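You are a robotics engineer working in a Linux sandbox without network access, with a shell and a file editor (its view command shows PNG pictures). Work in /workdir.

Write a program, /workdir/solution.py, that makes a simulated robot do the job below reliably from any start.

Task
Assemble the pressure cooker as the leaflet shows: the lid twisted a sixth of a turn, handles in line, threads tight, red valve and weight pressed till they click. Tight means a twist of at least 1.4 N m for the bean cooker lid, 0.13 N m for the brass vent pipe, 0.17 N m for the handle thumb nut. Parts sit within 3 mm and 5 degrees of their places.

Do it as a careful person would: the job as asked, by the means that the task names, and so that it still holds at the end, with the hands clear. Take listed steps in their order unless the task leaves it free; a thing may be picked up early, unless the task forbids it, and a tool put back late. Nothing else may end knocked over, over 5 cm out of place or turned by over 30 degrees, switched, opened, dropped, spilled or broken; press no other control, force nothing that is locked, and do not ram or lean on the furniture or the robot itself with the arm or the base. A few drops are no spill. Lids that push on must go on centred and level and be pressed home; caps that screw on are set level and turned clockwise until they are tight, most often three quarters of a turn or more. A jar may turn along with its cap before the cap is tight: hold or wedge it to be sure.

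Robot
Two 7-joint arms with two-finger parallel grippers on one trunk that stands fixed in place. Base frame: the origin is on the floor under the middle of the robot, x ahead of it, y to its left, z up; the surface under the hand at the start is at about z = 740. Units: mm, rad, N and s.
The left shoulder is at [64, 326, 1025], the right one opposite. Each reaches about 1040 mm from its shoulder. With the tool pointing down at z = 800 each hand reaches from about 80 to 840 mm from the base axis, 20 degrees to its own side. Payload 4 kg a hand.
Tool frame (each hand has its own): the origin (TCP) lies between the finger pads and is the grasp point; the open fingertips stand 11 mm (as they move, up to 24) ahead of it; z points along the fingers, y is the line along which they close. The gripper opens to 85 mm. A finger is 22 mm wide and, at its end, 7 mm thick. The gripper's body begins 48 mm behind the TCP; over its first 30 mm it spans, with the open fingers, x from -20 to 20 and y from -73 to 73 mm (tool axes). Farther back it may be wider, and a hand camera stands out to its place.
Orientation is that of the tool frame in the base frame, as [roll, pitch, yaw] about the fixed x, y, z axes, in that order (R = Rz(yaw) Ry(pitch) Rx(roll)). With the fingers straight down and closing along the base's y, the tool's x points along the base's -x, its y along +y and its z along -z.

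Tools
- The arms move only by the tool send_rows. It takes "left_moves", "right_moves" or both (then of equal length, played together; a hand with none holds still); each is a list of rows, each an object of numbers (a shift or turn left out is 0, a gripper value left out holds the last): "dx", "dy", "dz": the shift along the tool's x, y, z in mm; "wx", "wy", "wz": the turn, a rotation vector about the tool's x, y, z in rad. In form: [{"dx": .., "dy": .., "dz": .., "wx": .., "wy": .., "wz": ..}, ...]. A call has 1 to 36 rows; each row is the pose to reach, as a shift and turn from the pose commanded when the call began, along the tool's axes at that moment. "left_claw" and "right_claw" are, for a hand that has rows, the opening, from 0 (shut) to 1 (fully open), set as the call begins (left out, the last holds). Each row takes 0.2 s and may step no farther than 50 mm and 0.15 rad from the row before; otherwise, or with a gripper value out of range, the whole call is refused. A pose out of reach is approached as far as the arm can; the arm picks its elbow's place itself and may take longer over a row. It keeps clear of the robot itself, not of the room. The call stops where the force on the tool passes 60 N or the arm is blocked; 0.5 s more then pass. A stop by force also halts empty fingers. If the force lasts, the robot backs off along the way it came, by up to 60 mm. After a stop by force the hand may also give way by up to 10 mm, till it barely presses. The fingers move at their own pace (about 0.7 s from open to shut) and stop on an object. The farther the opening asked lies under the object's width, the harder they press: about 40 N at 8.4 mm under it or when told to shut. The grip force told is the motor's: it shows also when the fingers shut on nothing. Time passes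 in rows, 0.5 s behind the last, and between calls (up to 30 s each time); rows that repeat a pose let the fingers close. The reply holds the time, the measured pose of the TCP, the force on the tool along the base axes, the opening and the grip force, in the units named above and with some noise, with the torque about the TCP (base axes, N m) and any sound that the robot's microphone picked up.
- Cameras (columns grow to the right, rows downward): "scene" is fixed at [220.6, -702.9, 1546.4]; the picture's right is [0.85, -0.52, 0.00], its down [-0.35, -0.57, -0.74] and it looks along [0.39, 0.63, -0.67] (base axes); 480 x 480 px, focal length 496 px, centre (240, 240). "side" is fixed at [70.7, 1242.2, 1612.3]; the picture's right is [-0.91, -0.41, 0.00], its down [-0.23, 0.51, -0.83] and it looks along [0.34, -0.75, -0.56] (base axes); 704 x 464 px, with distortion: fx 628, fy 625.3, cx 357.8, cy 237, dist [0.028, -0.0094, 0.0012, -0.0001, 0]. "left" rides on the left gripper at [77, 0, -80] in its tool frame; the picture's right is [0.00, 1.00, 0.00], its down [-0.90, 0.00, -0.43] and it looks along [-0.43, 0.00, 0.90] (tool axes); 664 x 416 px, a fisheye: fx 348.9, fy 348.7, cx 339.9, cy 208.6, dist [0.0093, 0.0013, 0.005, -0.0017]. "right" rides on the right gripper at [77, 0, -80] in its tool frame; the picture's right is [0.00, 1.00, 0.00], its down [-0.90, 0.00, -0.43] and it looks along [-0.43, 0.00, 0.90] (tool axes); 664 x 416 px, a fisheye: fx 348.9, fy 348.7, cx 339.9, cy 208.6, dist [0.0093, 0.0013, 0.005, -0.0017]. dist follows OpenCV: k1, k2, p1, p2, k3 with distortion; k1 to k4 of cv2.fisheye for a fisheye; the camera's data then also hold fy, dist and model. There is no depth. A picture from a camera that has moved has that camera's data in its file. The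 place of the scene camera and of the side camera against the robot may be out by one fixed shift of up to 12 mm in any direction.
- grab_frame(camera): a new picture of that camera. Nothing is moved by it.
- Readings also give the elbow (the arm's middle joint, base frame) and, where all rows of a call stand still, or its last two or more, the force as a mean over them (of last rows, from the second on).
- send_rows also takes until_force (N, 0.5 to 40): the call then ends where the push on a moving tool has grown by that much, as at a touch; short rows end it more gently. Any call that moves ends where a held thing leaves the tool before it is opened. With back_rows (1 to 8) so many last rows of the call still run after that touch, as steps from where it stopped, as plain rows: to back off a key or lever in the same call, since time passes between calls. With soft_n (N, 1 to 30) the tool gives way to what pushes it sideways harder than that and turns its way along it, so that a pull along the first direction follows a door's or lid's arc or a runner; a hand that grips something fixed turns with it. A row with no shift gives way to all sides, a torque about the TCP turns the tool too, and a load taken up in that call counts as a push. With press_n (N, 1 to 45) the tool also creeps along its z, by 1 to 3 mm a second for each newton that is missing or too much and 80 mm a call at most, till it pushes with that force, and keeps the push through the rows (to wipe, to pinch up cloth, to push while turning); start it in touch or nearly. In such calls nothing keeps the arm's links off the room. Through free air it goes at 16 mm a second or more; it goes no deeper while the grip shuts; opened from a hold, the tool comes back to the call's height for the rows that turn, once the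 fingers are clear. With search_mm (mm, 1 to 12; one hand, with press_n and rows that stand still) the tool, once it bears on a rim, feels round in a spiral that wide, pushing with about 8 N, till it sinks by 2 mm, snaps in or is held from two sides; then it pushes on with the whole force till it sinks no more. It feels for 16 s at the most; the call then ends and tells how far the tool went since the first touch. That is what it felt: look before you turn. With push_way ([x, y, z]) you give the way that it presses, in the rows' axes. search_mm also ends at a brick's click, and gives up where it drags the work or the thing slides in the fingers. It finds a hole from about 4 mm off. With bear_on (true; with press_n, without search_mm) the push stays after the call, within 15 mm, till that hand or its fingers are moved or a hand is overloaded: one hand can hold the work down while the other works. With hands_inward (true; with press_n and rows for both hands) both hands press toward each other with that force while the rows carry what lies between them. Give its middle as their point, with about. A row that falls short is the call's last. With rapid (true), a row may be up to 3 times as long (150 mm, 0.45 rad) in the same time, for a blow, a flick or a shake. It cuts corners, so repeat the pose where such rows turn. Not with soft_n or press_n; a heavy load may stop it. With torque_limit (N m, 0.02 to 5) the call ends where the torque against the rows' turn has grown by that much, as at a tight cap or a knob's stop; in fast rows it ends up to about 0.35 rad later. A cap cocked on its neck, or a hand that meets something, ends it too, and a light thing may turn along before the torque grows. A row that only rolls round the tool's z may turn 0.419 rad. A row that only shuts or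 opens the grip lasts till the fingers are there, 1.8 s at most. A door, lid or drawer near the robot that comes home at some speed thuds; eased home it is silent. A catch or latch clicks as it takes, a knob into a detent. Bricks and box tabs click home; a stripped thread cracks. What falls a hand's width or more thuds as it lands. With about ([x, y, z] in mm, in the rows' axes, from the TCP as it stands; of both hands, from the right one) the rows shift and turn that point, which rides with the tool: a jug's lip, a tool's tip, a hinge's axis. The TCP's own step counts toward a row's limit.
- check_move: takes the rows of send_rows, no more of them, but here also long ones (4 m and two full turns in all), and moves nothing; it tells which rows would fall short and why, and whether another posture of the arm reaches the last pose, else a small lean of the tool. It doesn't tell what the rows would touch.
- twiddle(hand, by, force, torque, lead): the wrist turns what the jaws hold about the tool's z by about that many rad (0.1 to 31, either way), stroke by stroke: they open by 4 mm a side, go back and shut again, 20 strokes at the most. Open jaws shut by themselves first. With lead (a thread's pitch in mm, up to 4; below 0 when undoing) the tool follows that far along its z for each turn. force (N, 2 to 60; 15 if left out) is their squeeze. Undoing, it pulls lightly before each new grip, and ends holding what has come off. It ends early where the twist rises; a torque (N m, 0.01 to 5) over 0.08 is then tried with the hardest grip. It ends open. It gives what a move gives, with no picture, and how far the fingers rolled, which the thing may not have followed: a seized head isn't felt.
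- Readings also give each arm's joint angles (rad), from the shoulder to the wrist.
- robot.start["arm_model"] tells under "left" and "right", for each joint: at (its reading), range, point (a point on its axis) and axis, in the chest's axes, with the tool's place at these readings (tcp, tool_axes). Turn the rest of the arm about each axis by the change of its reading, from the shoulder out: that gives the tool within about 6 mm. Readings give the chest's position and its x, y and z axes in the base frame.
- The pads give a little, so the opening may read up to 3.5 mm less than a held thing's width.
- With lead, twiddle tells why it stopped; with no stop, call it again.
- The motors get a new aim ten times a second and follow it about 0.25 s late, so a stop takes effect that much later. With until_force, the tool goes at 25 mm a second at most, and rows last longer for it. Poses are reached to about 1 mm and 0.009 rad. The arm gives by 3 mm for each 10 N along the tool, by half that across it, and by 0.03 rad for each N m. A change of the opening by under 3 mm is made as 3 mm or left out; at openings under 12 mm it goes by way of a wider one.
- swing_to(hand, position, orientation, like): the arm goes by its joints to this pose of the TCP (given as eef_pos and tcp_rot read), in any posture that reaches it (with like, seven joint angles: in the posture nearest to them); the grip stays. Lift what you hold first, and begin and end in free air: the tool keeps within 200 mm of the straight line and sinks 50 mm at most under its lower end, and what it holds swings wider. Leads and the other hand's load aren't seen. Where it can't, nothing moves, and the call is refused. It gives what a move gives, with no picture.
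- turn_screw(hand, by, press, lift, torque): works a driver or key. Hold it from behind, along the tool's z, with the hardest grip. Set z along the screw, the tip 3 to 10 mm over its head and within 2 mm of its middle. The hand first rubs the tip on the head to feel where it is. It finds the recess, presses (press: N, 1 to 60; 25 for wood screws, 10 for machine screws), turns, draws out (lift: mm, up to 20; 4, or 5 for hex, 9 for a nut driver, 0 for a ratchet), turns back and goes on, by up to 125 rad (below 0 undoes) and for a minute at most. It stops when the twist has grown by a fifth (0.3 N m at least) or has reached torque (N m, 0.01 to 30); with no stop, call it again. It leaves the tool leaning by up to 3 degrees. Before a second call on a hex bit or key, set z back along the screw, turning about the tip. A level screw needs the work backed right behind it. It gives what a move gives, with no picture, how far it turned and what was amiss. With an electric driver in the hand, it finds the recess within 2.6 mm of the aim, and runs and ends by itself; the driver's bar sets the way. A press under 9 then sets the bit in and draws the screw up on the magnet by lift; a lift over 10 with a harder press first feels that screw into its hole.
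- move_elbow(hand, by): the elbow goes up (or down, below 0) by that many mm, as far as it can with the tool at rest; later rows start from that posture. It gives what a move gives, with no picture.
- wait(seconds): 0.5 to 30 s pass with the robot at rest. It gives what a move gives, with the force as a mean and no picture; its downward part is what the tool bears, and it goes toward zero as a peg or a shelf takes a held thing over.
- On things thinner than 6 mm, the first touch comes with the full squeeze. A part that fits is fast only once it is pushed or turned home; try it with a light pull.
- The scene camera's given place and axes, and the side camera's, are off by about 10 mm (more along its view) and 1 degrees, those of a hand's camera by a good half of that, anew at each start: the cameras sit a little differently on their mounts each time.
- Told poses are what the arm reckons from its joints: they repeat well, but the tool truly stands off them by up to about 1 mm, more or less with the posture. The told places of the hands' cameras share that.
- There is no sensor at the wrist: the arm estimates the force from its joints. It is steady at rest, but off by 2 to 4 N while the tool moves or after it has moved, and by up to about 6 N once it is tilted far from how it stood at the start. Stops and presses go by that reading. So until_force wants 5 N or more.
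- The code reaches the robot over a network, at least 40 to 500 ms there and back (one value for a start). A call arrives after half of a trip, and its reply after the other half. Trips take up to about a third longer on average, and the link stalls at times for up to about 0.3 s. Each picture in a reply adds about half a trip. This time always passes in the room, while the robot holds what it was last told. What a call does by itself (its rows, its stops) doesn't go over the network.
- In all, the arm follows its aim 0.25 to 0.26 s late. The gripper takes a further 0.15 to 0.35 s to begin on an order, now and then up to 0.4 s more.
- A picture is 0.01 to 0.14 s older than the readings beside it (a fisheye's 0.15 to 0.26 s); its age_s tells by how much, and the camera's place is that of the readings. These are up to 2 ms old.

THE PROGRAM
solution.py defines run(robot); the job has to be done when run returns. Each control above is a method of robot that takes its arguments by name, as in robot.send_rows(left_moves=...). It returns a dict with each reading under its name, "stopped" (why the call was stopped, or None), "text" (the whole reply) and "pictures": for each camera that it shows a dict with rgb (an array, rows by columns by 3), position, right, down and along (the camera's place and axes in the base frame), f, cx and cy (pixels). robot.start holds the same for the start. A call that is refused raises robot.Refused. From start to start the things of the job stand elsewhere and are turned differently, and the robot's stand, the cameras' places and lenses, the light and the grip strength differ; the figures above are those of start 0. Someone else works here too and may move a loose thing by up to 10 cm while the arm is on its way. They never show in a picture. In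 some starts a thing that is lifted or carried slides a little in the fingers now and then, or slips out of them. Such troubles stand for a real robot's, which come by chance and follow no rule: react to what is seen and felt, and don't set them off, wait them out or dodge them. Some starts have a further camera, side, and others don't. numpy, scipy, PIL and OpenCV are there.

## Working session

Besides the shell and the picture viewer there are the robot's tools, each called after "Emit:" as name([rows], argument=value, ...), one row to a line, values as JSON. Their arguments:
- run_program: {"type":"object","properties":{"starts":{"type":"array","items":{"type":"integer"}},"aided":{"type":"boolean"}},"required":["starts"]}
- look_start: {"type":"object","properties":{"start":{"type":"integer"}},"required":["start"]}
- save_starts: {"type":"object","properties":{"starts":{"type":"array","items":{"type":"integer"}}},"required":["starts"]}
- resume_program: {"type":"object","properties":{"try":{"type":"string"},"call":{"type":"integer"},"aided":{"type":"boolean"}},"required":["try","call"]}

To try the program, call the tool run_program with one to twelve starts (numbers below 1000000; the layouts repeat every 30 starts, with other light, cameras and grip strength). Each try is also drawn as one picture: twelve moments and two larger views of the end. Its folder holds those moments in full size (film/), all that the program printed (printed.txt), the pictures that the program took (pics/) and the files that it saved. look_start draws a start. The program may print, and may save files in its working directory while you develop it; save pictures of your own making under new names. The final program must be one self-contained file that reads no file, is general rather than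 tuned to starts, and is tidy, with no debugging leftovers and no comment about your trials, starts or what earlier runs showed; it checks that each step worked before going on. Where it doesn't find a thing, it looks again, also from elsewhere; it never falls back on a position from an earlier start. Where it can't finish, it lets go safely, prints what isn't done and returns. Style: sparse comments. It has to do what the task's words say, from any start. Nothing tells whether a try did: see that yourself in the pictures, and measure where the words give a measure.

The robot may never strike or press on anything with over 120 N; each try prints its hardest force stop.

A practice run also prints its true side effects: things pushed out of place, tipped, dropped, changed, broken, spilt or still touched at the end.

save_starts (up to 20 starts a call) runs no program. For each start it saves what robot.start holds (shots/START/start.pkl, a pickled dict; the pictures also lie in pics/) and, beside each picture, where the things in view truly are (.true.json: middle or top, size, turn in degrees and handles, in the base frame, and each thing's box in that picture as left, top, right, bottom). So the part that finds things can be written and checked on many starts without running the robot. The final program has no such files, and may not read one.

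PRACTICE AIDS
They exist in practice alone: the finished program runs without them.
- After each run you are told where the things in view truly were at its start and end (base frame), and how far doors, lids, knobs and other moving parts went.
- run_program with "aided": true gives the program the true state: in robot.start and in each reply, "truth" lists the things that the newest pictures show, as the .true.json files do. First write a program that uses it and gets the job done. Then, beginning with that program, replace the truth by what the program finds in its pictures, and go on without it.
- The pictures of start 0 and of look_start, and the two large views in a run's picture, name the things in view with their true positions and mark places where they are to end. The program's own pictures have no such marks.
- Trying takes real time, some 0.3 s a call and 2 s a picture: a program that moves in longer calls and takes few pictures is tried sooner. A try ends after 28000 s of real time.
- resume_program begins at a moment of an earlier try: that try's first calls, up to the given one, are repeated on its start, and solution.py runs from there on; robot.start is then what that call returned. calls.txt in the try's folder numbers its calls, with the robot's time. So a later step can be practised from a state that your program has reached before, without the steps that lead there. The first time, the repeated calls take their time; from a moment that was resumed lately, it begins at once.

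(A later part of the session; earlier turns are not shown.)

```bash
cd /workdir; cat dev/p9_job.py
```

```text
# ---------------------------------------------------------------- the job

LID_TURN, LID_TORQUE = 60 * DEG, 2.1
SNAPPING = {"valve": (12, 20, 30), "weight": (12, 20)}  # the forces that a grip passes on without sliding far
SAG = 0.12  # the arm gives sideways under a push, so the push leans the other way
AHEAD = np.array([10.0, 0, 0])

# Where a part goes on the lid: how far along it, the height of the rim or stud that it must pass, how much lower it
# has surely done so, its height at home, and the twist with which it is screwed on.
Seat = collections.namedtuple("Seat", "x top entry home torque")
SEATS = {
    "handle": Seat(STUD_X, 65.7, 6, PLATE_TOP, 0), "nut": Seat(STUD_X, 65.7, 3, 53.4, 0.26),
    "valve": Seat(SOCKET_X, 39.1, -2, 31.5, 0), "washer": Seat(0, 53, 3, BOSS_TOP, 0),
    "pipe": Seat(0, 53, 2.3, 44.3, 0.24), "weight": Seat(0, 80.3, 6, 58.5, 0),
}
PROBES = [(0, 0), (0, 4), (0, 0)] + [radius * way(angle * DEG)[:2] for radius, step in ((1.3, 60), (2.5, 40))
                                     for angle in range(0, 360, step)]


def seat_poses(name, place):
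    """The poses in which a thing is at home on a pot or, if it belongs on the lid, on a lid."""
    if name == "lid":
        return [place @ level(UP * LID_Z, LID_TURN)]
    home = UP * POT_LEDGE if name == "ring" else [SEATS[name].x, 0, SEATS[name].home]
    return [place @ level(home, yaw) for yaw in np.arange(0, 360, 360 if name == "handle" else 15) * DEG]


def bracket_grip(lid):
    return hand(lid([72, 0, 28.5 + tip_reach(21)]), lid.yaw)


def pot_grip(pot):
    return hand(pot([222, 0, 104]), pot.yaw, -25 * DEG)


def handle_grip(lid):
    return hand(lid([225, 0, 55]), lid.yaw, -35 * DEG)


def works(action):
    """Does something and tells whether it went through. A search or plan that comes up empty is a setback too."""
    try:
        action()
    except (Trouble, ValueError, LookupError) as trouble:
        print(f"Setback: {trouble}.")
        return False
    return True


class Assembly(Handler):
    @staticmethod
    def can_mount(arm, name, pot, pitch=20 * DEG):
        p = pot([SEATS[name].x + HOLDS[name].along, 0, LID_Z + SEATS[name].home + HOLDS[name].tips + 70])
        yaws = (pot.yaw, pot.yaw + math.pi) if name == "handle" else (arm.bearing(p),)
        return any(arm.reaches(hand(p, yaw, lean)) for yaw in yaws for lean in {0, 0 if name in PLUMB else pitch})

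    def workable(self, pot):
        """Whether the arms reach all that is left to do on a pot that stands so."""
        grips = [bracket_grip(pot @ level(UP * LID_Z, yaw)) + UP * 25 for yaw in (LID_TURN, 0)]
        if self.scene.host == "pot" and not (self.left.reaches(*grips) and self.right.reaches(pot_grip(pot) + UP * 50)):
            return False
        loose = [name for name in SEATS if name not in self.scene.joined]
        if not all(self.can_mount(self.left, name, pot) and self.right.reaches(handle_grip(pot) + UP * (LID_Z + 55))
                   for name in loose if SEATS[name].torque):
            return False
        return all(any(self.can_mount(arm, name, pot) for arm in self.arms) for name in loose)

    def hindrances(self, now, goal, others):
        """What sliding the pot to a goal costs, and the things that are to be taken out of its way first."""
        shift, cost, blockers = (goal.p - now.p)[:2], 0, []
        for name, points in others.items():
            off = points[:, :2] - now.p[:2]
            along = np.clip(off @ shift / (shift @ shift + 1e-9), 0, 1)
            swept = np.linalg.norm(off - along[:, None] * shift, axis=1).min()
            hit = swept < min(104, np.linalg.norm(off, axis=1).min() - 1)
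            if name in SEATS:
                x, y, _ = goal.inv(self.scene.poses[name]([HOLDS[name].along, 0, 0]))
                hit |= min(math.hypot(x, y) - 107, math.hypot(max(abs(x - 175) - 70, 0), y) - 15) < 68
                arm = self.nearer_arm(points[0])
                cost += (900 if name in self.stuck else 200) * (not self.can_mount(arm, name, goal + AHEAD))
                cost += 15 * (not self.can_mount(arm, name, goal, 0))
            if hit:
                cost += 4000 if name in ("board", *self.stuck) else 60 if name in SEATS else 300
                blockers += [name] * (name != "board")
        return cost, blockers

    def plan_pot(self):
        """The best place for the pot, and the things to be taken out of its way."""
        scene, best = self.scene, (math.inf, None, [])
        now = level(at(scene.poses[scene.host].p, TABLE), scene.poses[scene.host].yaw)
        others = {name: scene.cloud(name)[::3] for name in scene.poses if name != scene.host}
        moves = grid((260, 13), (220, 13), (30 * (scene.host == "pot"), 15))
        efforts = 0.3 * np.hypot(*moves.T[:2]) + 2 * np.abs(moves[:, 2]) + 150 * moves.any(1)
        for effort, (x, y, yaw) in zip(np.sort(efforts), moves[np.argsort(efforts)]):
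            goal = level(now.p + [x, y, 0], now.yaw + yaw * DEG)
            if effort > best[0] or goal.p[0] < self.table[0, 0] + 85:
                continue
            over_bracket = bracket_grip(goal) + UP * (LID_Z + 30)
            if scene.host == "lid" and not any(arm.reaches(over_bracket) for arm in self.arms):
                continue
            workable = self.workable(goal + AHEAD * (effort > 0))
            if workable or self.stuck:
                cost, blockers = self.hindrances(now, goal, others)
                best = min(best, (effort + cost + 2000 * (not workable), goal, blockers), key=lambda plan: plan[0])
        if best[1] is None:
            raise Trouble("there is no place for the pot that both arms reach")
        return best[1:]

    def plan_drag(self, goal):
        """A grip at the side that leads when the pot is slid."""
        name, pose, choices = self.scene.host, self.scene.poses[self.scene.host], []
        grips, width = [level(pose.p, pose.yaw) @ grip for grip in plain_grips(name)], HOLDS[name].width
        if name == "lid":
            grips = [bracket_grip(pose), bracket_grip(pose).turned(UP * math.pi)]
            width = 30 if "handle" in self.scene.joined else 21
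        for grip, arm in itertools.product(grips, self.arms):
            end = (goal + UP * (pose.p[2] - TABLE)) @ pose.inv @ grip
            side = unit(at(end.p - goal.p, 0))
            if (name == "lid" or side @ way(goal.yaw) < 0.7) and arm.reaches(end, end + UP * 25):
                choices.append((40 * side @ unit(at(goal.p - pose.p, 0)) - arm.strain(grip), arm, grip, width))
        return self.best_grip(name, choices)

    def place_pot(self):
        """Slides the pot to where both arms can work on it."""
        scene, name = self.scene, self.scene.host
        for _ in range(4):
            self.locate(name)
            goal, blockers = self.plan_pot()
            shift = at(goal.p - scene.poses[name].p, 0)
            self.reserved = np.concatenate([goal(COOKER) - shift * s for s in np.linspace(0, 1, 6)])
            for other in blockers:
                if self.plan_shift(other):
                    self.shift(other, self.ways_to(other, seat_poses(other, goal + UP * LID_Z * (other in SEATS))))
            self.reserved = goal(COOKER)
            self.stuck.clear()
            if norm(shift) < 1 and abs(wrap(goal.yaw - scene.poses[name].yaw)) < DEG:
                return
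            plan = self.reach_for(name, lambda: self.plan_drag(goal))
            arm, held = plan.arm, plan.arm.load.pose
            arm.move((goal + UP * ((arm.aim @ held).p[2] - TABLE)) @ held.inv, step=5, pivot=held.p, until_force=25)
            self.release(arm, plan.width + 20, arm.pose @ held)
        raise Trouble("the pot did not stay where it was put")

    def ready_pot(self):
        pose = self.scene.poses.get(self.scene.host) or self.locate(self.scene.host)
        if self.stuck or not self.workable(level(at(pose.p, TABLE), pose.yaw)):
            self.place_pot()
        return self.scene.poses[self.scene.host]

    def aim_load(self, arm, seats, height):
        """Brings the load over one of its seats. Gives the tool pose that puts it there."""
        for _ in range(2):
            seat = self.best_seat(arm, arm.load.pose, seats)
            if seat is None:
                raise Trouble(f"the place of the {arm.load.name} is out of reach")
            self.travel(arm, raised(arm, seat @ arm.load.pose.inv + UP * height))
            before, held = arm.load.pose, self.check_load(arm)
            if norm(before.p - held.p) < 3:
                break
        return seat @ held.inv

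    def feel(self, arm, tools, top, entry):
        """Lowers the load gently at one tool pose after the other till it passes what lies top above it."""
        tops = []
        for tool in tools:
            arm.approach(tool + UP * (max(tops, default=top) + 3))
            arm.move(tool - UP * 3, step=1.5, until_force=6, settle=0)
            height = arm.pose.p[2] - tool.p[2]
            if not self.holds(arm):
                break
            if height < max(tops, default=top) - entry:
                return height
            tops.append(height)
            arm.go(arm.aim + UP * 5, step=5)
        raise Trouble(f"the {arm.load.name} did not go on")

    def is_in_pot(self, name):
        """Whether the ring or the lid lies centred and level at its height in the pot."""
        pose, pot = self.scene.poses.get(name), self.scene.poses.get("pot")
        if not (pose and pot):
            return False
        height, slack = (POT_LEDGE, 2.4) if name == "ring" else (LID_Z, 3.8)
        return max(norm((pose.p - pot.p)[:2]), abs(pose.p[2] - pot.p[2] - height), 100 * pose.tilt) < slack

    def set_ring(self):
        arm = self.fetch("ring", seat_poses("ring", self.ready_pot()))
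        pot = self.locate("pot", arm)
        tool = self.aim_load(arm, seat_poses("ring", pot), 35)
        tool += UP * max(0.5, pot.p[2] + POT_TOP + 0.8 - lowest(tool, arm.gap))
        arm.approach(tool + UP * 9)
        arm.move(tool, step=1.5, until_force=6)
        self.release(arm, 22, pot + UP * POT_LEDGE)
        return arm

    def seal(self):
        arm = None if self.is_in_pot("ring") else self.set_ring()
        pose, score = self.scene.settle("ring", self.locate("pot", arm) + UP * POT_LEDGE, self.views)
        if score > 0.15:
            self.scene.poses["ring"] = pose
        else:
            self.locate("ring", arm)
        if not self.is_in_pot("ring"):
            raise Trouble("the ring does not lie on the ledge")
        self.scene.attach("ring", "pot")

    def set_lid(self):
        self.ready_pot()
        seats = seat_poses("lid", self.locate("pot", self.left))
        arm = self.fetch("lid", seats)
        tool = self.aim_load(arm, seats, 35)
        tools = [tool.turned(UP * yaw * DEG) + np.r_[shift, 0] for shift, yaw in
                 (((0, 0), 0), ((0, 0), 2), ((0, 0), -2), ((2, 0), 0), ((-2, 0), 0), ((0, 2), 0), ((0, -2), 0))]
        self.feel(arm, tools, 7, 3.5)
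        self.release(arm, 25, arm.pose @ arm.load.pose)

    def view_closed_pot(self):
        """Finds the lid, and the pot under it by its handle. Gives the angle from the one to the other."""
        scene, pot = self.scene, self.scene.poses["pot"]
        lid = self.locate("lid", self.left, [70, -40 * math.sin(scene.poses["lid"].yaw - pot.yaw), 115])
        if abs(lid.p[2] - TABLE - LID_Z) < 3.5:
            poses = [level(at(lid.p, TABLE), pot.yaw + yaw * DEG) for yaw in (0, -2, 2, -4, 4)]
            slack = (0.3, 0.3, 0.3, 1e-4, 1e-4, 0.1)
            scene.poses["pot"] = ranked(scene.rate("pot", pose, self.views, slack) for pose in poses)[0][0]
        if not self.is_in_pot("lid"):
            raise Trouble("the lid does not sit on the pot")
        return wrap(lid.yaw - scene.poses["pot"].yaw)

    def clamp(self, arm, name, grip_of, width):
        """Shuts a hand on the closed pot, at a place given by the pose of the lid or the pot."""
        known = self.scene.poses[name]
        self.travel(arm, raised(arm, grip_of(known) + UP * 55), width + 22, alone=arm is self.right)
        pose, score = self.scene.rate(name, known, [arm.look()], (2, 2, 0.1, 1e-4, 1e-4, 0.02), (6, 3, 2))
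        grip = grip_of(pose if name == "lid" and score > KINDS[name].least else known)
        arm.go(grip + UP * 35, step=15)
        arm.move(grip, step=4, until_force=9)
        if norm(arm.pose.p - grip.p) > 3 or abs(arm.jaws(0) - width) > 4:
            raise Trouble(f"the {arm.name} hand has no hold on the {name}")

    def unclamp(self, opening):
        self.left.jaws(opening)
        self.right.jaws(52)
        for arm in self.arms:
            arm.aim = arm.pose
            arm.go(arm.aim + UP * 25, raised(arm, arm.aim + UP * 60), step=12)

    def twist_lid(self):
        """The right hand holds the pot by its handle while the left one turns the lid by its bracket."""
        scene, left = self.scene, self.left
        self.clamp(self.right, "pot", pot_grip, 29)
        self.clamp(left, "lid", bracket_grip, 21)
        lid, tight = scene.poses["lid"], False
        to_go, about = wrap(lid.yaw - scene.poses["pot"].yaw), left.pose.inv(at(lid.p, left.pose.p[2]))
        while to_go > -0.3 and not tight:
            step, more = 0.14 if to_go > 0.45 else 0.05, {"press_n": 8} if to_go > 0.65 else {}
            reply = left.send([row(vector=UP * step / 2)] + [row(vector=UP * step)] * 5, about=about.tolist(), **more)
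            twist = left.read("moment")[2] + np.cross(left.pose.p - lid.p, left.read("mean force"))[2] / 1000
            to_go, tight = to_go - step, abs(twist) > LID_TORQUE
            if reply["stopped"]:
                break
        scene.poses["lid"] = level(lid.p, scene.poses["pot"].yaw + max(to_go, 0))
        self.unclamp(58)
        return tight

    def close(self):
        if not self.is_in_pot("lid"):
            self.set_lid()
        self.view_closed_pot()
        if not (self.twist_lid() and abs(self.view_closed_pot()) < 3.5 * DEG):
            raise Trouble("the lid is not tight with the handles in line")
        self.scene.attach("pot", "lid")

    def miss(self, name):
        """How far a part is beside its seat and above it."""
        lid, pose, seat = self.scene.poses.get("lid"), self.scene.poses.get(name), SEATS[name]
        if not (lid and pose):
            return math.inf, math.inf
        pose = lid.inv @ righted(name, pose)
        askew = pose.tilt > 5 * DEG or name == "handle" and abs(pose.yaw) > 3 * DEG
        return math.inf if askew else math.hypot(pose.p[0] - seat.x, pose.p[1]), pose.p[2] - seat.home

    def insert(self, name):
        """Brings a part onto its stud or into its socket. Gives the arm, which still holds it."""
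        seat = SEATS[name]
        arm, top = self.fetch(name, seat_poses(name, self.ready_pot())), seat.top - seat.home
        lid = self.locate("lid", arm, [seat.x + HOLDS[name].along, 0, seat.top + 10 + HOLDS[name].tips])
        tool = self.aim_load(arm, seat_poses(name, lid), top + 14)
        height = self.feel(arm, [tool + level(UP, tool.yaw).R[:, :2] @ probe for probe in PROBES], top, seat.entry)
        if name == "handle" and height > 8:
            tool = Pose(at(arm.pose.p, tool.p[2]), tool.R)
            tools = [tool.turned(UP * yaw * DEG, lid([seat.x, 0, 0])) for yaw in (1, -1, 2, -2, 3, -3)]
            self.feel(arm, tools, height, 5)
        return arm

    def twiddle(self, arm, by):
        """Runs a thread down lightly. Tells whether it has met resistance."""
        stopped = self.link.call("twiddle", hand=arm.name, by=by, force=15, torque=0.08, lead=1.0)["stopped"]
        arm.aim = arm.pose
        return bool(stopped)

    @staticmethod
    def wrench(arm, torque, opening):
        """One firm stroke in small steps. Tells whether the twist has grown by the torque."""
        def step():
            arm.send([row(vector=UP * 0.05)] * 3)
            return arm.read("moment")[2]

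        arm.go(hand(arm.aim.p, arm.bearing(arm.aim.p) + 0.9), opening=opening)
        idle = np.mean([step() for _ in range(5)])
        arm.jaws(0)
        twists = [idle] * 2
        while len(twists) < 30 and np.mean(twists[-3:]) < idle + torque:
            twists.append(step())
        arm.jaws(opening)
        return np.mean(twists[-3:]) >= idle + torque

    def screw_tight(self, arm, torque, opening):
        """Tells whether two strokes have reached the torque; the reading drifts too much to go by one."""
        reached = 0
        for _ in range(9):
            if self.twiddle(arm, 20) and self.wrench(arm, torque, opening):
                reached += 1
            if reached == 2:
                return True
        return False

    def press(self, arm, forces):
        """Presses down ever harder till there is a click, and eases off."""
        push = (unit(-UP - SAG * way(arm.bearing(arm.aim.p))) @ arm.aim.R).tolist()
        for force in forces:
            if not self.link.clicked:
                arm.rest(6, press_n=force, push_way=push)
        arm.rest(6, press_n=2, push_way=push)

    def fasten(self, arm):
        """Starts the load's thread or presses it in, if it needs that, and lets go."""
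        name = arm.load.name
        seat, home = SEATS[name], seat_poses(name, self.scene.poses["lid"])[0]
        if seat.torque:
            self.twiddle(arm, 10)
        elif name in SNAPPING:
            self.link.clicked = False
            self.press(arm, SNAPPING[name])
        self.release(arm, HOLDS[name].width + 16, home + UP * 3 * bool(seat.torque))

    def push_home(self, name):
        """Presses on a part's top with shut fingers. Gives the arm."""
        top = self.scene.poses[name]([0, 0, SHAPES[name].cloud[:, 2].max() + tip_reach(0)])
        arm = self.nearer_arm(top)
        tool = hand(top, arm.bearing(top))
        self.travel(arm, raised(arm, tool + UP * 35), 0)
        arm.approach(tool + UP * 5)
        arm.move(tool - UP * 3, step=1.5, until_force=6, settle=0)
        self.press(arm, (12, 20, 30, 38, 45))
        arm.go(raised(arm, arm.aim + UP * 40), step=12)
        return arm

    def view_part(self, name, arm):
        """Finds a part that should be on its seat."""
        scene, seat = self.scene, SEATS[name]
        homes = seat_poses(name, self.locate("lid", arm, [seat.x, 0, seat.top + 25]))
        lifts = np.arange(0, seat.top - seat.home, 0.5)[:, None] * UP
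        pose = best_scan(SHAPES[name], homes[:4 if name == "pipe" else 1], self.views, lifts)
        slack = FREE if name == "handle" else (1, 1, 2, 1e-4, 1e-4, 0.3)
        pose, score = scene.rate(name, pose, self.views, slack, (4, 3, 2))
        if score > 0.2:
            scene.poses[name] = pose
        else:
            self.locate(name)

    def tighten(self, name):
        """The right hand holds the cooker by the lid's handle while the left one screws a part tight."""
        scene, seat, hold = self.scene, SEATS[name], HOLDS[name]
        height = seat.home + self.miss(name)[1] + hold.tips + tip_reach(hold.width)
        self.clamp(self.right, "lid", handle_grip, 30)
        self.clamp(self.left, "lid", lambda lid: hand(lid([seat.x, 0, height]), self.left.bearing(lid.p)), hold.width)
        tight = self.screw_tight(self.left, seat.torque, hold.width + 16)
        scene.poses[name] = seat_poses(name, scene.poses["lid"])[0]
        self.unclamp(hold.width + 16)
        if not tight:
            raise Trouble(f"the {name} did not get tight")

    def is_on(self, name):
        beside, above = self.miss(name)
        return beside < 2.5 and above < SEATS[name].top - SEATS[name].home + 0.5

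    def is_home(self, name):
        beside, above = self.miss(name)
        return beside < 2 and abs(above) < 1.8

    def mount(self, name):
        seat, arm = SEATS[name], self.left
        if max(np.abs(self.miss(name))) < 40:
            self.view_part(name, arm)
        if not (self.is_on(name) if seat.torque or name in SNAPPING else self.is_home(name)):
            arm = self.insert(name)
            self.fasten(arm)
            self.view_part(name, arm)
        if self.is_on(name) and seat.torque:
            self.tighten(name)
            self.view_part(name, self.left)
        if self.is_on(name) and name in SNAPPING and not (self.link.clicked and self.is_home(name)):
            self.link.clicked = False
            self.view_part(name, self.push_home(name))
        if not self.is_home(name):
            raise Trouble(f"the {name} is not home")
        self.scene.attach(name, "lid")
        self.link.clicked = False

    def attempt(self, step):
        """Carries out a step, anew if it goes wrong. Tells whether it worked."""
        self.tried = []
        for _ in range(8):
            if works(step):
                return True
            for _ in range(3):
                if works(self.recover):
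                    break
        return False


def run(robot):
    job = Assembly(robot)
    steps = [("finding the parts", job.survey), ("placing the pot", job.place_pot), ("the ring", job.seal),
             ("the lid", job.close)] + [(f"the {name}", functools.partial(job.mount, name)) for name in SEATS]
    steps.append(("taking the hands away", job.recover))
    for k, (_, step) in enumerate(steps):
        if not job.attempt(step):
            print("Not done: " + ", ".join(what for what, _ in steps[k:]) + ".")
            return
    print("The cooker is assembled.")
```

```bash
cd /workdir; cat dev/p8_handle.py
```

```text
# ---------------------------------------------------------------- gripping

# How a thing is gripped: its width there, the heights between which the pads bear on it, the height of the
# fingertips when it is taken from straight above, and how far from its axis that is, along and across the jaws.
Hold = collections.namedtuple("Hold", "width low high tips along across")
HOLDS = {
    "pot": Hold(15, 113, 123, 89, 0, 94), "ring": Hold(10, 0, 9.5, 2.5, 0, 93), "lid": Hold(7.2, 41.5, 53, 43.2, 0, 0),
    "handle": Hold(29.8, 0, 17.6, 2.5, 30, 0), "weight": Hold(31.6, 13.8, 27.5, 9, 0, 0),
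    "valve": Hold(17.5, 7.4, 17.7, 9.5, 0, 0), "pipe": Hold(19, 0, 14, 2.5, 0, 0),
    "washer": Hold(22.4, 0, 2.7, 2, 0, 0), "nut": Hold(24.4, 0, 11.8, 2.5, 0, 0),
}
PLUMB = ("pot", "nut", "valve", "washer", "pipe")
Load = collections.namedtuple("Load", "name pose width")
Plan = collections.namedtuple("Plan", "arm grip width opening final")


def righted(name, pose):
    """The same pose with its axis upward, if the thing looks alike from both ends."""
    if name in ("nut", "washer") and pose.axis[2] < 0:
        return pose.turned(pose.R[:, 0] * math.pi, middle(name, pose))
    return pose


def pad_frames(name):
    """The places of the jaws' middle on a thing, with y along the line of closing."""
    hold = HOLDS[name]
    for yaw in np.arange(0, 360, 180 if name == "handle" else 15) * DEG:
        for across in {hold.across, -hold.across}:
            yield level([hold.along, 0, 0], yaw) @ hand([0, across, 0], 0)


def plain_grips(name):
    """Grips from above on a standing thing, in its frame. What would tip under a push or twist gets a plumb hand."""
    hold = HOLDS[name]
    tips, centre = hold.tips, UP * (hold.low + hold.high) / 2
    for frame, pitch in itertools.product(pad_frames(name), (0,) if name in PLUMB else (0, 20 * DEG)):
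        tool = (frame + UP * (tips + tip_reach(hold.width))).turned(frame.R[:, 1] * pitch, frame.p + centre)
        yield tool + UP * (tips - lowest(tool, hold.width))


def leaning_grips(name, pose):
    """Grips across a thing's axis or on its ends: the tool's pose, the width, and how deep it lies between the pads."""
    hold, length = HOLDS[name], SHAPES[name].cloud[:, 2].max()
    if name in SMALL and 4 * DEG < pose.tilt < 176 * DEG:
        pose = Pose(pose.p, turn(UP * heading(pose.axis)) @ turn([0, pose.tilt, 0]))
    band = np.linspace(hold.low, hold.high, 7)[:, None] * UP
    ways = [(pose.R @ frame.R[:, 1], pose(frame.p + band + [x, 0, 0]), hold.width, flaw) for frame in pad_frames(name)
            for x, flaw in (((46, 0), (0, 1), (95, 2)) if name == "handle" else ((0, 0),))]
    for side in 1, -1:
        if name in SMALL:
            ways.append((pose.axis * side, pose([UP * length / 2] * 7), length, 4))
        elif name == "handle":
            ways.append((pose.axis * side, pose([[76.5, 0, length / 2]] * 7) + UP * 12.5, length, 0))
    for y, line, width, flaw in ways:
        down, tip = unit(y * y[2] - UP), tip_reach(width)
        for pitch in np.arange(-40, 60, 5) * DEG if abs(y[2]) < 0.3 else ():
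            R = np.c_[np.cross(y, down), y, down] @ turn([0, pitch, 0])
            for x, depth in itertools.product((-5, 0, 5), (0, 1, 2, 4, 6, 9)):
                tool = Pose(line[3] - R @ [x, 0, tip - depth], R)
                q = (line - tool.p) @ R
                deep = np.clip(np.minimum(11 - np.abs(q[:, 0]), tip - q[:, 2]), 0, 6).mean()
                if deep > 0.12 * (hold.high - hold.low) and lowest(tool, width + 14) > TABLE + 1.2:
                    yield tool, width, deep - flaw


def landings(load, slack=0.0):
    """The pitches of the hand at which a load can be set down, and whether it then stands."""
    name, held, width = load
    lean = math.atan2(held.axis[0], -held.axis[2])
    tilts = {"nut": (0, 180), "washer": (0, 180)}.get(name, (0, 90, -90) if name in SMALL else (0,))
    ways = [(wrap(lean - tilt * DEG), abs(tilt) != 90) for tilt in tilts]
    for pitch, stands in ways if abs(held.axis[1]) < 0.7 else [(0, False)]:
        tool = hand(UP, 0, pitch)
        bottom = (tool @ held)(SHAPES[name].cloud[::3])[:, 2].min()
        lands = name == "washer" or lowest(tool, width + 14) + slack > bottom + 0.3
        if lands and abs(pitch / DEG - 8) < 49 + 2 * slack:
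            yield pitch, stands


def way_in(grip):
    """The way from which a grip is approached: as nearly from above as the jaws allow."""
    y = grip.R[:, 1]
    return unit(UP - y * y[2])


class Handler(Lookout):
    def __init__(self, robot):
        super().__init__(robot)
        self.reserved, self.stuck, self.tried = np.zeros((0, 3)), set(), []

    def best_grip(self, name, choices, final=False):
        """The best of the choices (worth, arm, tool pose, width) that is in reach and has room, or None."""
        others, own, plans = Obstacles(self.scene.points(name)), Obstacles(self.scene.cloud(name)), []
        for worth, arm, grip, width in sorted(choices, key=lambda c: -c[0]):
            if plans and worth + 14 < max(plan[0] for plan in plans) or len(plans) > 60:
                break
            if not arm.reaches(grip, grip + UP * 25):
                continue
            path = [grip + way_in(grip) * rise for rise in (0, 20, 45, 80, 120)]
            worth -= 10 * sum(norm(grip.p - old.p) < 15 and np.trace(grip.R.T @ old.R) > 2.8 for old in self.tried)
            for slack, opening in (2, width + 16), (0, width + 8):
                room = min(others.room(grip, gap, floor=0) for gap in (width, opening))
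                if room > 1.2 and all(own.room(tool, opening) > 0.8 for tool in path[:3] if name in ("ring", "lid")):
                    above = min(others.room(tool, opening) for tool in path[1:])
                    if above > 2:
                        merit = worth + slack + 1.5 * min(room, above, 8)
                        plans.append((merit, Plan(arm, grip, width, opening, final)))
        return max(plans, key=lambda plan: plan[0])[1] if plans else None

    def ways_to(self, name, seats):
        """The arms and grips from above with which a thing can be brought to one of its seats."""
        return [(arm, grip) for arm in self.arms for grip in plain_grips(name) if self.best_seat(arm, grip.inv, seats)]

    def plan_take(self, name, ways):
        pose = self.scene.poses[name] = righted(name, self.scene.poses[name])
        grips = [(arm, level(pose.p, pose.yaw) @ grip) for arm, grip in ways
                 if pose.tilt < (4 if name in SMALL else 1) * DEG]
        return self.best_grip(name, [(-arm.strain(grip), arm, grip, HOLDS[name].width) for arm, grip in grips], True)

    @staticmethod
    def best_seat(arm, held, seats):
        """Of the poses that a load may be given, the one that the arm reaches with most ease, or None."""
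        for seat in sorted(seats, key=lambda seat: arm.strain(seat @ held.inv)):
            if arm.reaches(seat @ held.inv, seat @ held.inv + UP * 45):
                return seat
        return None

    def plan_shift(self, name, ways=()):
        """A grip with which a thing can be set down elsewhere, standing if that can be."""
        pose = self.scene.poses[name] = righted(name, self.scene.poses[name])
        pose += UP * max(0, TABLE - self.scene.cloud(name)[:, 2].min())
        arms, takers = [arm for arm in self.arms if arm.span(pose.p) < 950], dict(ways)
        grips, choices = list(leaning_grips(name, pose)), []
        if name == "washer" and pose.tilt < 4 * DEG:
            grips += [(level(pose.p) @ grip, HOLDS[name].width, 6) for grip in plain_grips(name)]
        for grip, width, deep in grips:
            ends = [100 * stands - 8 * abs(pitch) for pitch, stands in landings(Load(name, grip.inv @ pose, width))]
            if ends:
                worth = max(ends) + 6 * deep - 30 * abs(grip.R[2, 1])
                choices += [(worth + 12 * (arm in takers) - arm.strain(grip), arm, grip, width) for arm in arms]
        return self.best_grip(name, choices)

    def reach_for(self, name, planner):
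        """Plans a grip, has that arm look at the thing, plans anew and shuts the jaws on it. Gives the plan."""
        scene, looked = self.scene, None
        if name not in scene.poses:
            self.locate(name)
        for _ in range(6):
            plan = planner()
            if plan is None and looked:
                self.stuck.add(name)
                raise Trouble(f"no grip on the {name} was found")
            if plan is None or plan.arm is not looked:
                looked = plan.arm if plan else self.nearer_arm(scene.poses[name].p)
                self.locate(name, looked)
                continue
            arm, grip, width, opening, _ = plan
            known, back = scene.poses[name], way_in(grip)
            self.tried.append(grip)
            self.travel(arm, raised(arm, grip + back * 45), opening)
            views = [*self.views, arm.look()]
            if not scene.holds_still(name, known, views):
                looked = None
                continue
            pose = scene.rate(name, known, views, (1, 1, 0.5, 1e-4, 1e-4, 1e-3), (3, 2))[0]
            grip += pose.p - known.p
            arm.go(grip + back * 25, step=15)
            if arm.move(grip, step=4, until_force=9)["stopped"] and norm(arm.pose.p - grip.p) > 2.5:
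                raise Trouble(f"the fingers met something on their way to the {name}")
            if name == "washer" and pose.tilt < 4 * DEG:  # so thin that the fingers must feel their way down
                arm.move(grip - UP * 7, step=1.5, until_force=5, settle=0)
            if abs(arm.jaws(0) - width) > 3.6:
                raise Trouble(f"the jaws missed the {name}")
            held, centre = arm.pose.inv @ pose, (grip.inv @ pose).p[1]
            arm.load = Load(name, held + np.array([0, centre - held.p[1], 0]), width)
            del scene.poses[name]
            return plan
        raise Trouble(f"the {name} did not stay in its place")

    def pick(self, name, planner):
        for other in self.scene.burdens(name) if name in self.scene.poses else ():
            if self.plan_shift(other):
                self.shift(other)
        plan = self.reach_for(name, planner)
        arm = plan.arm
        arm.go(arm.aim + way_in(arm.aim) * 20, raised(arm, arm.aim + way_in(arm.aim) * 45), step=10)
        if not self.holds(arm):
            raise Trouble(f"the {name} slipped out")
        if name == "handle" and plan.width == HOLDS[name].width:
            self.check_load(arm)
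        return plan

    @staticmethod
    def holds(arm):
        return arm.load is not None and arm.gap > arm.load.width - 4.5

    def check_load(self, arm):
        """Sees how far the load has slid, tipped or turned between the pads."""
        name, held, width = arm.load
        view, shape, tool = arm.look(), SHAPES[name], arm.pose
        view.held, frame = [], level(UP, tool.yaw).R
        slack = {"ring": (2, 0.3, 3, 0.03, 0.03, 1e-4), "lid": (0.5, 0.1, 3, 0.01, 0.02, 0.05),
                 "handle": (0.5, 0.05, 3, 1e-4, 0.02, 0.003)}.get(name, (0.03, 0.03, 3, 1e-4, 0.002, 1e-4))
        tips = np.arange(-24, 25, 3) * DEG if name == "handle" else [0]
        poses = [(tool @ held).turned(tool.R[:, 1] * tip, tool.p) for tip in tips]
        pose = best_scan(shape, poses, [view], np.arange(-11, 8, 0.5)[:, None] * UP)
        pose, score = fit(shape, pose, [view], slack, (4, 3, 2), frame=frame)
        if name == "handle":
            poses = [pose @ Pose([x, 0, 0]) for x in range(-100, 101, 4)]
            pose = best_scan(shape.telling(lambda p: way(0)), poses, [view], grid((2, 0.5)) * pose.R[:, 0], 100)
        if name == "lid":
            poses = [pose.turned(pose.axis * yaw * DEG) for yaw in np.arange(-40, 40, 0.5)]
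            pose = best_scan(shape.telling(lambda p: unit(np.cross(UP, p))), poses, [view], grid((1, 0.5)) * UP, 150)
        if name in ("handle", "lid"):
            pose, score = fit(shape, pose, [view], slack, (4, 3, 2), frame=frame)
        if not self.holds(arm) or score < 0.2:
            raise Trouble(f"the {name} is not held as it was taken")
        arm.load = Load(name, tool.inv @ pose, width)
        return arm.load.pose

    def places(self, arm, pitch, takers):
        """Tool poses of a pitch that set the load down in a free place near one of the takers, the best first."""
        name, held, width = arm.load
        cloud, taken = SHAPES[name].cloud, cKDTree(np.r_[self.scene.points(), self.reserved][:, :2])
        spots, found = grid((300, 15), (750, 15)) + [600, 0], []
        spans = np.array([np.linalg.norm(spots - a.shoulder[:2], axis=1) for a in (arm, *takers)])
        strain = np.abs(spans[0] - 500) / 8 + np.maximum(spans[1:].min(0) - 600, 0)
        strain += np.linalg.norm(spots - arm.aim.p[:2], axis=1) / 15
        roll = 42 * DEG * (name == "handle" and abs(held.axis[1]) > 0.7)  # set down on its edge, it then sinks flat
        for yaw in np.arange(0, 360, 30) * DEG:
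            tool = hand([0, 0, 0], yaw, pitch) @ Pose(R=turn([roll, 0, 0]))
            bottom = min((tool @ held)(cloud)[:, 2].min(), lowest(tool, width + 14))
            tool -= at(middle(name, tool @ held), bottom - TABLE)
            outline = (tool @ held)(cloud[::len(cloud) // (12 if name in SMALL else 150)])[:, :2] + spots[:, None]
            inside = np.minimum(outline - self.table[0], self.table[1] - outline).min((1, 2))
            good = np.flatnonzero((inside > 12) & (spans[0] < 720) & (spans[1:].min(0) < 720))
            free = np.minimum(taken.query(outline[good], distance_upper_bound=90)[0].min(1), 2 * inside[good])
            bearings = np.arctan2(*(spots[good] - arm.shoulder[:2]).T[::-1])
            slant = 10 * np.abs(wrap(yaw - bearings))
            if abs((tool @ held).axis[2]) < 0.7:
                slant += 60 * np.abs(np.abs(wrap(heading((tool @ held).axis) - bearings)) - 100 * DEG)
            costs = strain[good] + slant - 2 * np.minimum(free, 80 if name in SMALL else 35)
            costs -= 0.3 * np.minimum(inside[good], 160 * (name in SMALL))
            found += [(cost, tool + at(spots[k], 0)) for cost, k, f in zip(costs, good, free) if f > 8]
        return [tool for _, tool in sorted(found, key=lambda t: t[0])[:2000]]

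    def can_go_on(self, name, pose, ways, obstacles):
        """Whether a thing that is put so can be taken by one of the ways or, if it lies, be stood up."""
        pose, opening, room = righted(name, pose), HOLDS[name].width + 16, 10
        grips = [(arm, level(at(pose.p, TABLE), pose.yaw) @ grip) for arm, grip in ways[::1 + len(ways) // 12]]
        if pose.axis[2] < 0.7:
            tips = [hand(middle(name, pose), heading(pose.axis * side), pitch * DEG)
                    for side, pitch in ((1, -35), (-1, 55))]
            grips, room = [(arm, tip - tip.axis * 22) for arm in self.arms for tip in tips], 25
        return any(arm.reaches(grip, grip + UP * 25 + way(arm.bearing(grip.p)) * 6)
                   and all(obstacles.room(grip + UP * rise, opening, floor=0) > room for rise in (0, 50, 100))
                   for arm, grip in grips)

    def plan_put(self, arm, ways):
        """Where to set the load down: standing if that can be, and then so that the job can go on with it."""
        name, held, width = arm.load
        obstacles = Obstacles(np.r_[self.scene.points(), self.reserved])
        options = [(not stands, any_place, abs(pitch), pitch) for pitch, stands in landings(arm.load, 1.5)
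                   for any_place in (False, True) if any_place or ways or not stands]
        for lies, any_place, _, pitch in sorted(options) + [(True, True, 0, 0)]:
            for tool in self.places(arm, pitch, [arm] if lies or any_place else list(dict(ways))):
                rooms = (obstacles.room(tool + UP * rise, width + 14, arm.load, 0, 0) for rise in (0, 40, 80))
                if (arm.reaches(tool, tool + UP * 50) and all(room > 7 for room in rooms)
                        and (any_place or self.can_go_on(name, tool @ held, ways, obstacles))):
                    if ways and any_place and not lies and abs(pitch) < 0.3:
                        self.stuck.add(name)
                    return tool
        raise Trouble(f"there is no free place for the {name}")

    def put(self, arm, ways=()):
        tool, (name, held, width) = self.plan_put(arm, ways), arm.load
        self.travel(arm, tool + UP * 35)
        arm.go(tool + UP * 14, step=10)
        if not arm.move(tool - UP * 14, step=2, until_force=5, settle=0)["stopped"]:
            self.reserved = np.r_[self.reserved, (tool @ held)(SHAPES[name].cloud)]
            raise Trouble(f"the table was not felt under the {name}")
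        self.release(arm, width + 14, tool @ held)

    def release(self, arm, opening, pose):
        self.scene.poses[arm.load.name], arm.load = pose, None
        arm.jaws(opening)
        arm.go(arm.aim + way_in(arm.aim) * 20, raised(arm, arm.aim + way_in(arm.aim) * 50), step=12)

    def shift(self, name, ways=()):
        self.put(self.pick(name, lambda: self.plan_shift(name, ways)).arm, ways)

    def fetch(self, name, seats):
        """Takes a thing from straight above, after standing it up within reach if need be. Gives the arm."""
        ways = self.ways_to(name, seats)
        for _ in range(6):
            if not ways or name in self.stuck:
                break
            plan = self.pick(name, lambda: self.plan_take(name, ways) or self.plan_shift(name, ways))
            if plan.final:
                return plan.arm
            self.put(plan.arm, ways)
        self.stuck.add(name)
        raise Trouble(f"the {name} could not be brought within reach")

    def recover(self):
        """Frees the hands after a step has gone wrong."""
        for arm in self.arms:
            arm.rest()
            if arm.load and self.holds(arm) and arm.load.name != "pot":
                arm.move(raised(arm, arm.pose + UP * 40), step=10, until_force=25)
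                self.put(arm)
            elif norm(arm.aim.p - arm.home.p) > 5:
                if arm.load:
                    name, lost, arm.load = arm.load.name, arm.pose @ arm.load.pose, None
                    self.scene.poses[name] = level(at(lost.p, self.scene.ground(name, middle(name, lost))), lost.yaw)
                    self.dropped.add(name)
                arm.jaws(min(85, max(arm.gap + 14, 30)))
                arm.move(arm.pose + UP * 20, raised(arm, arm.pose + UP * 60), step=10)
        for arm in self.arms:
            self.park(arm)
```

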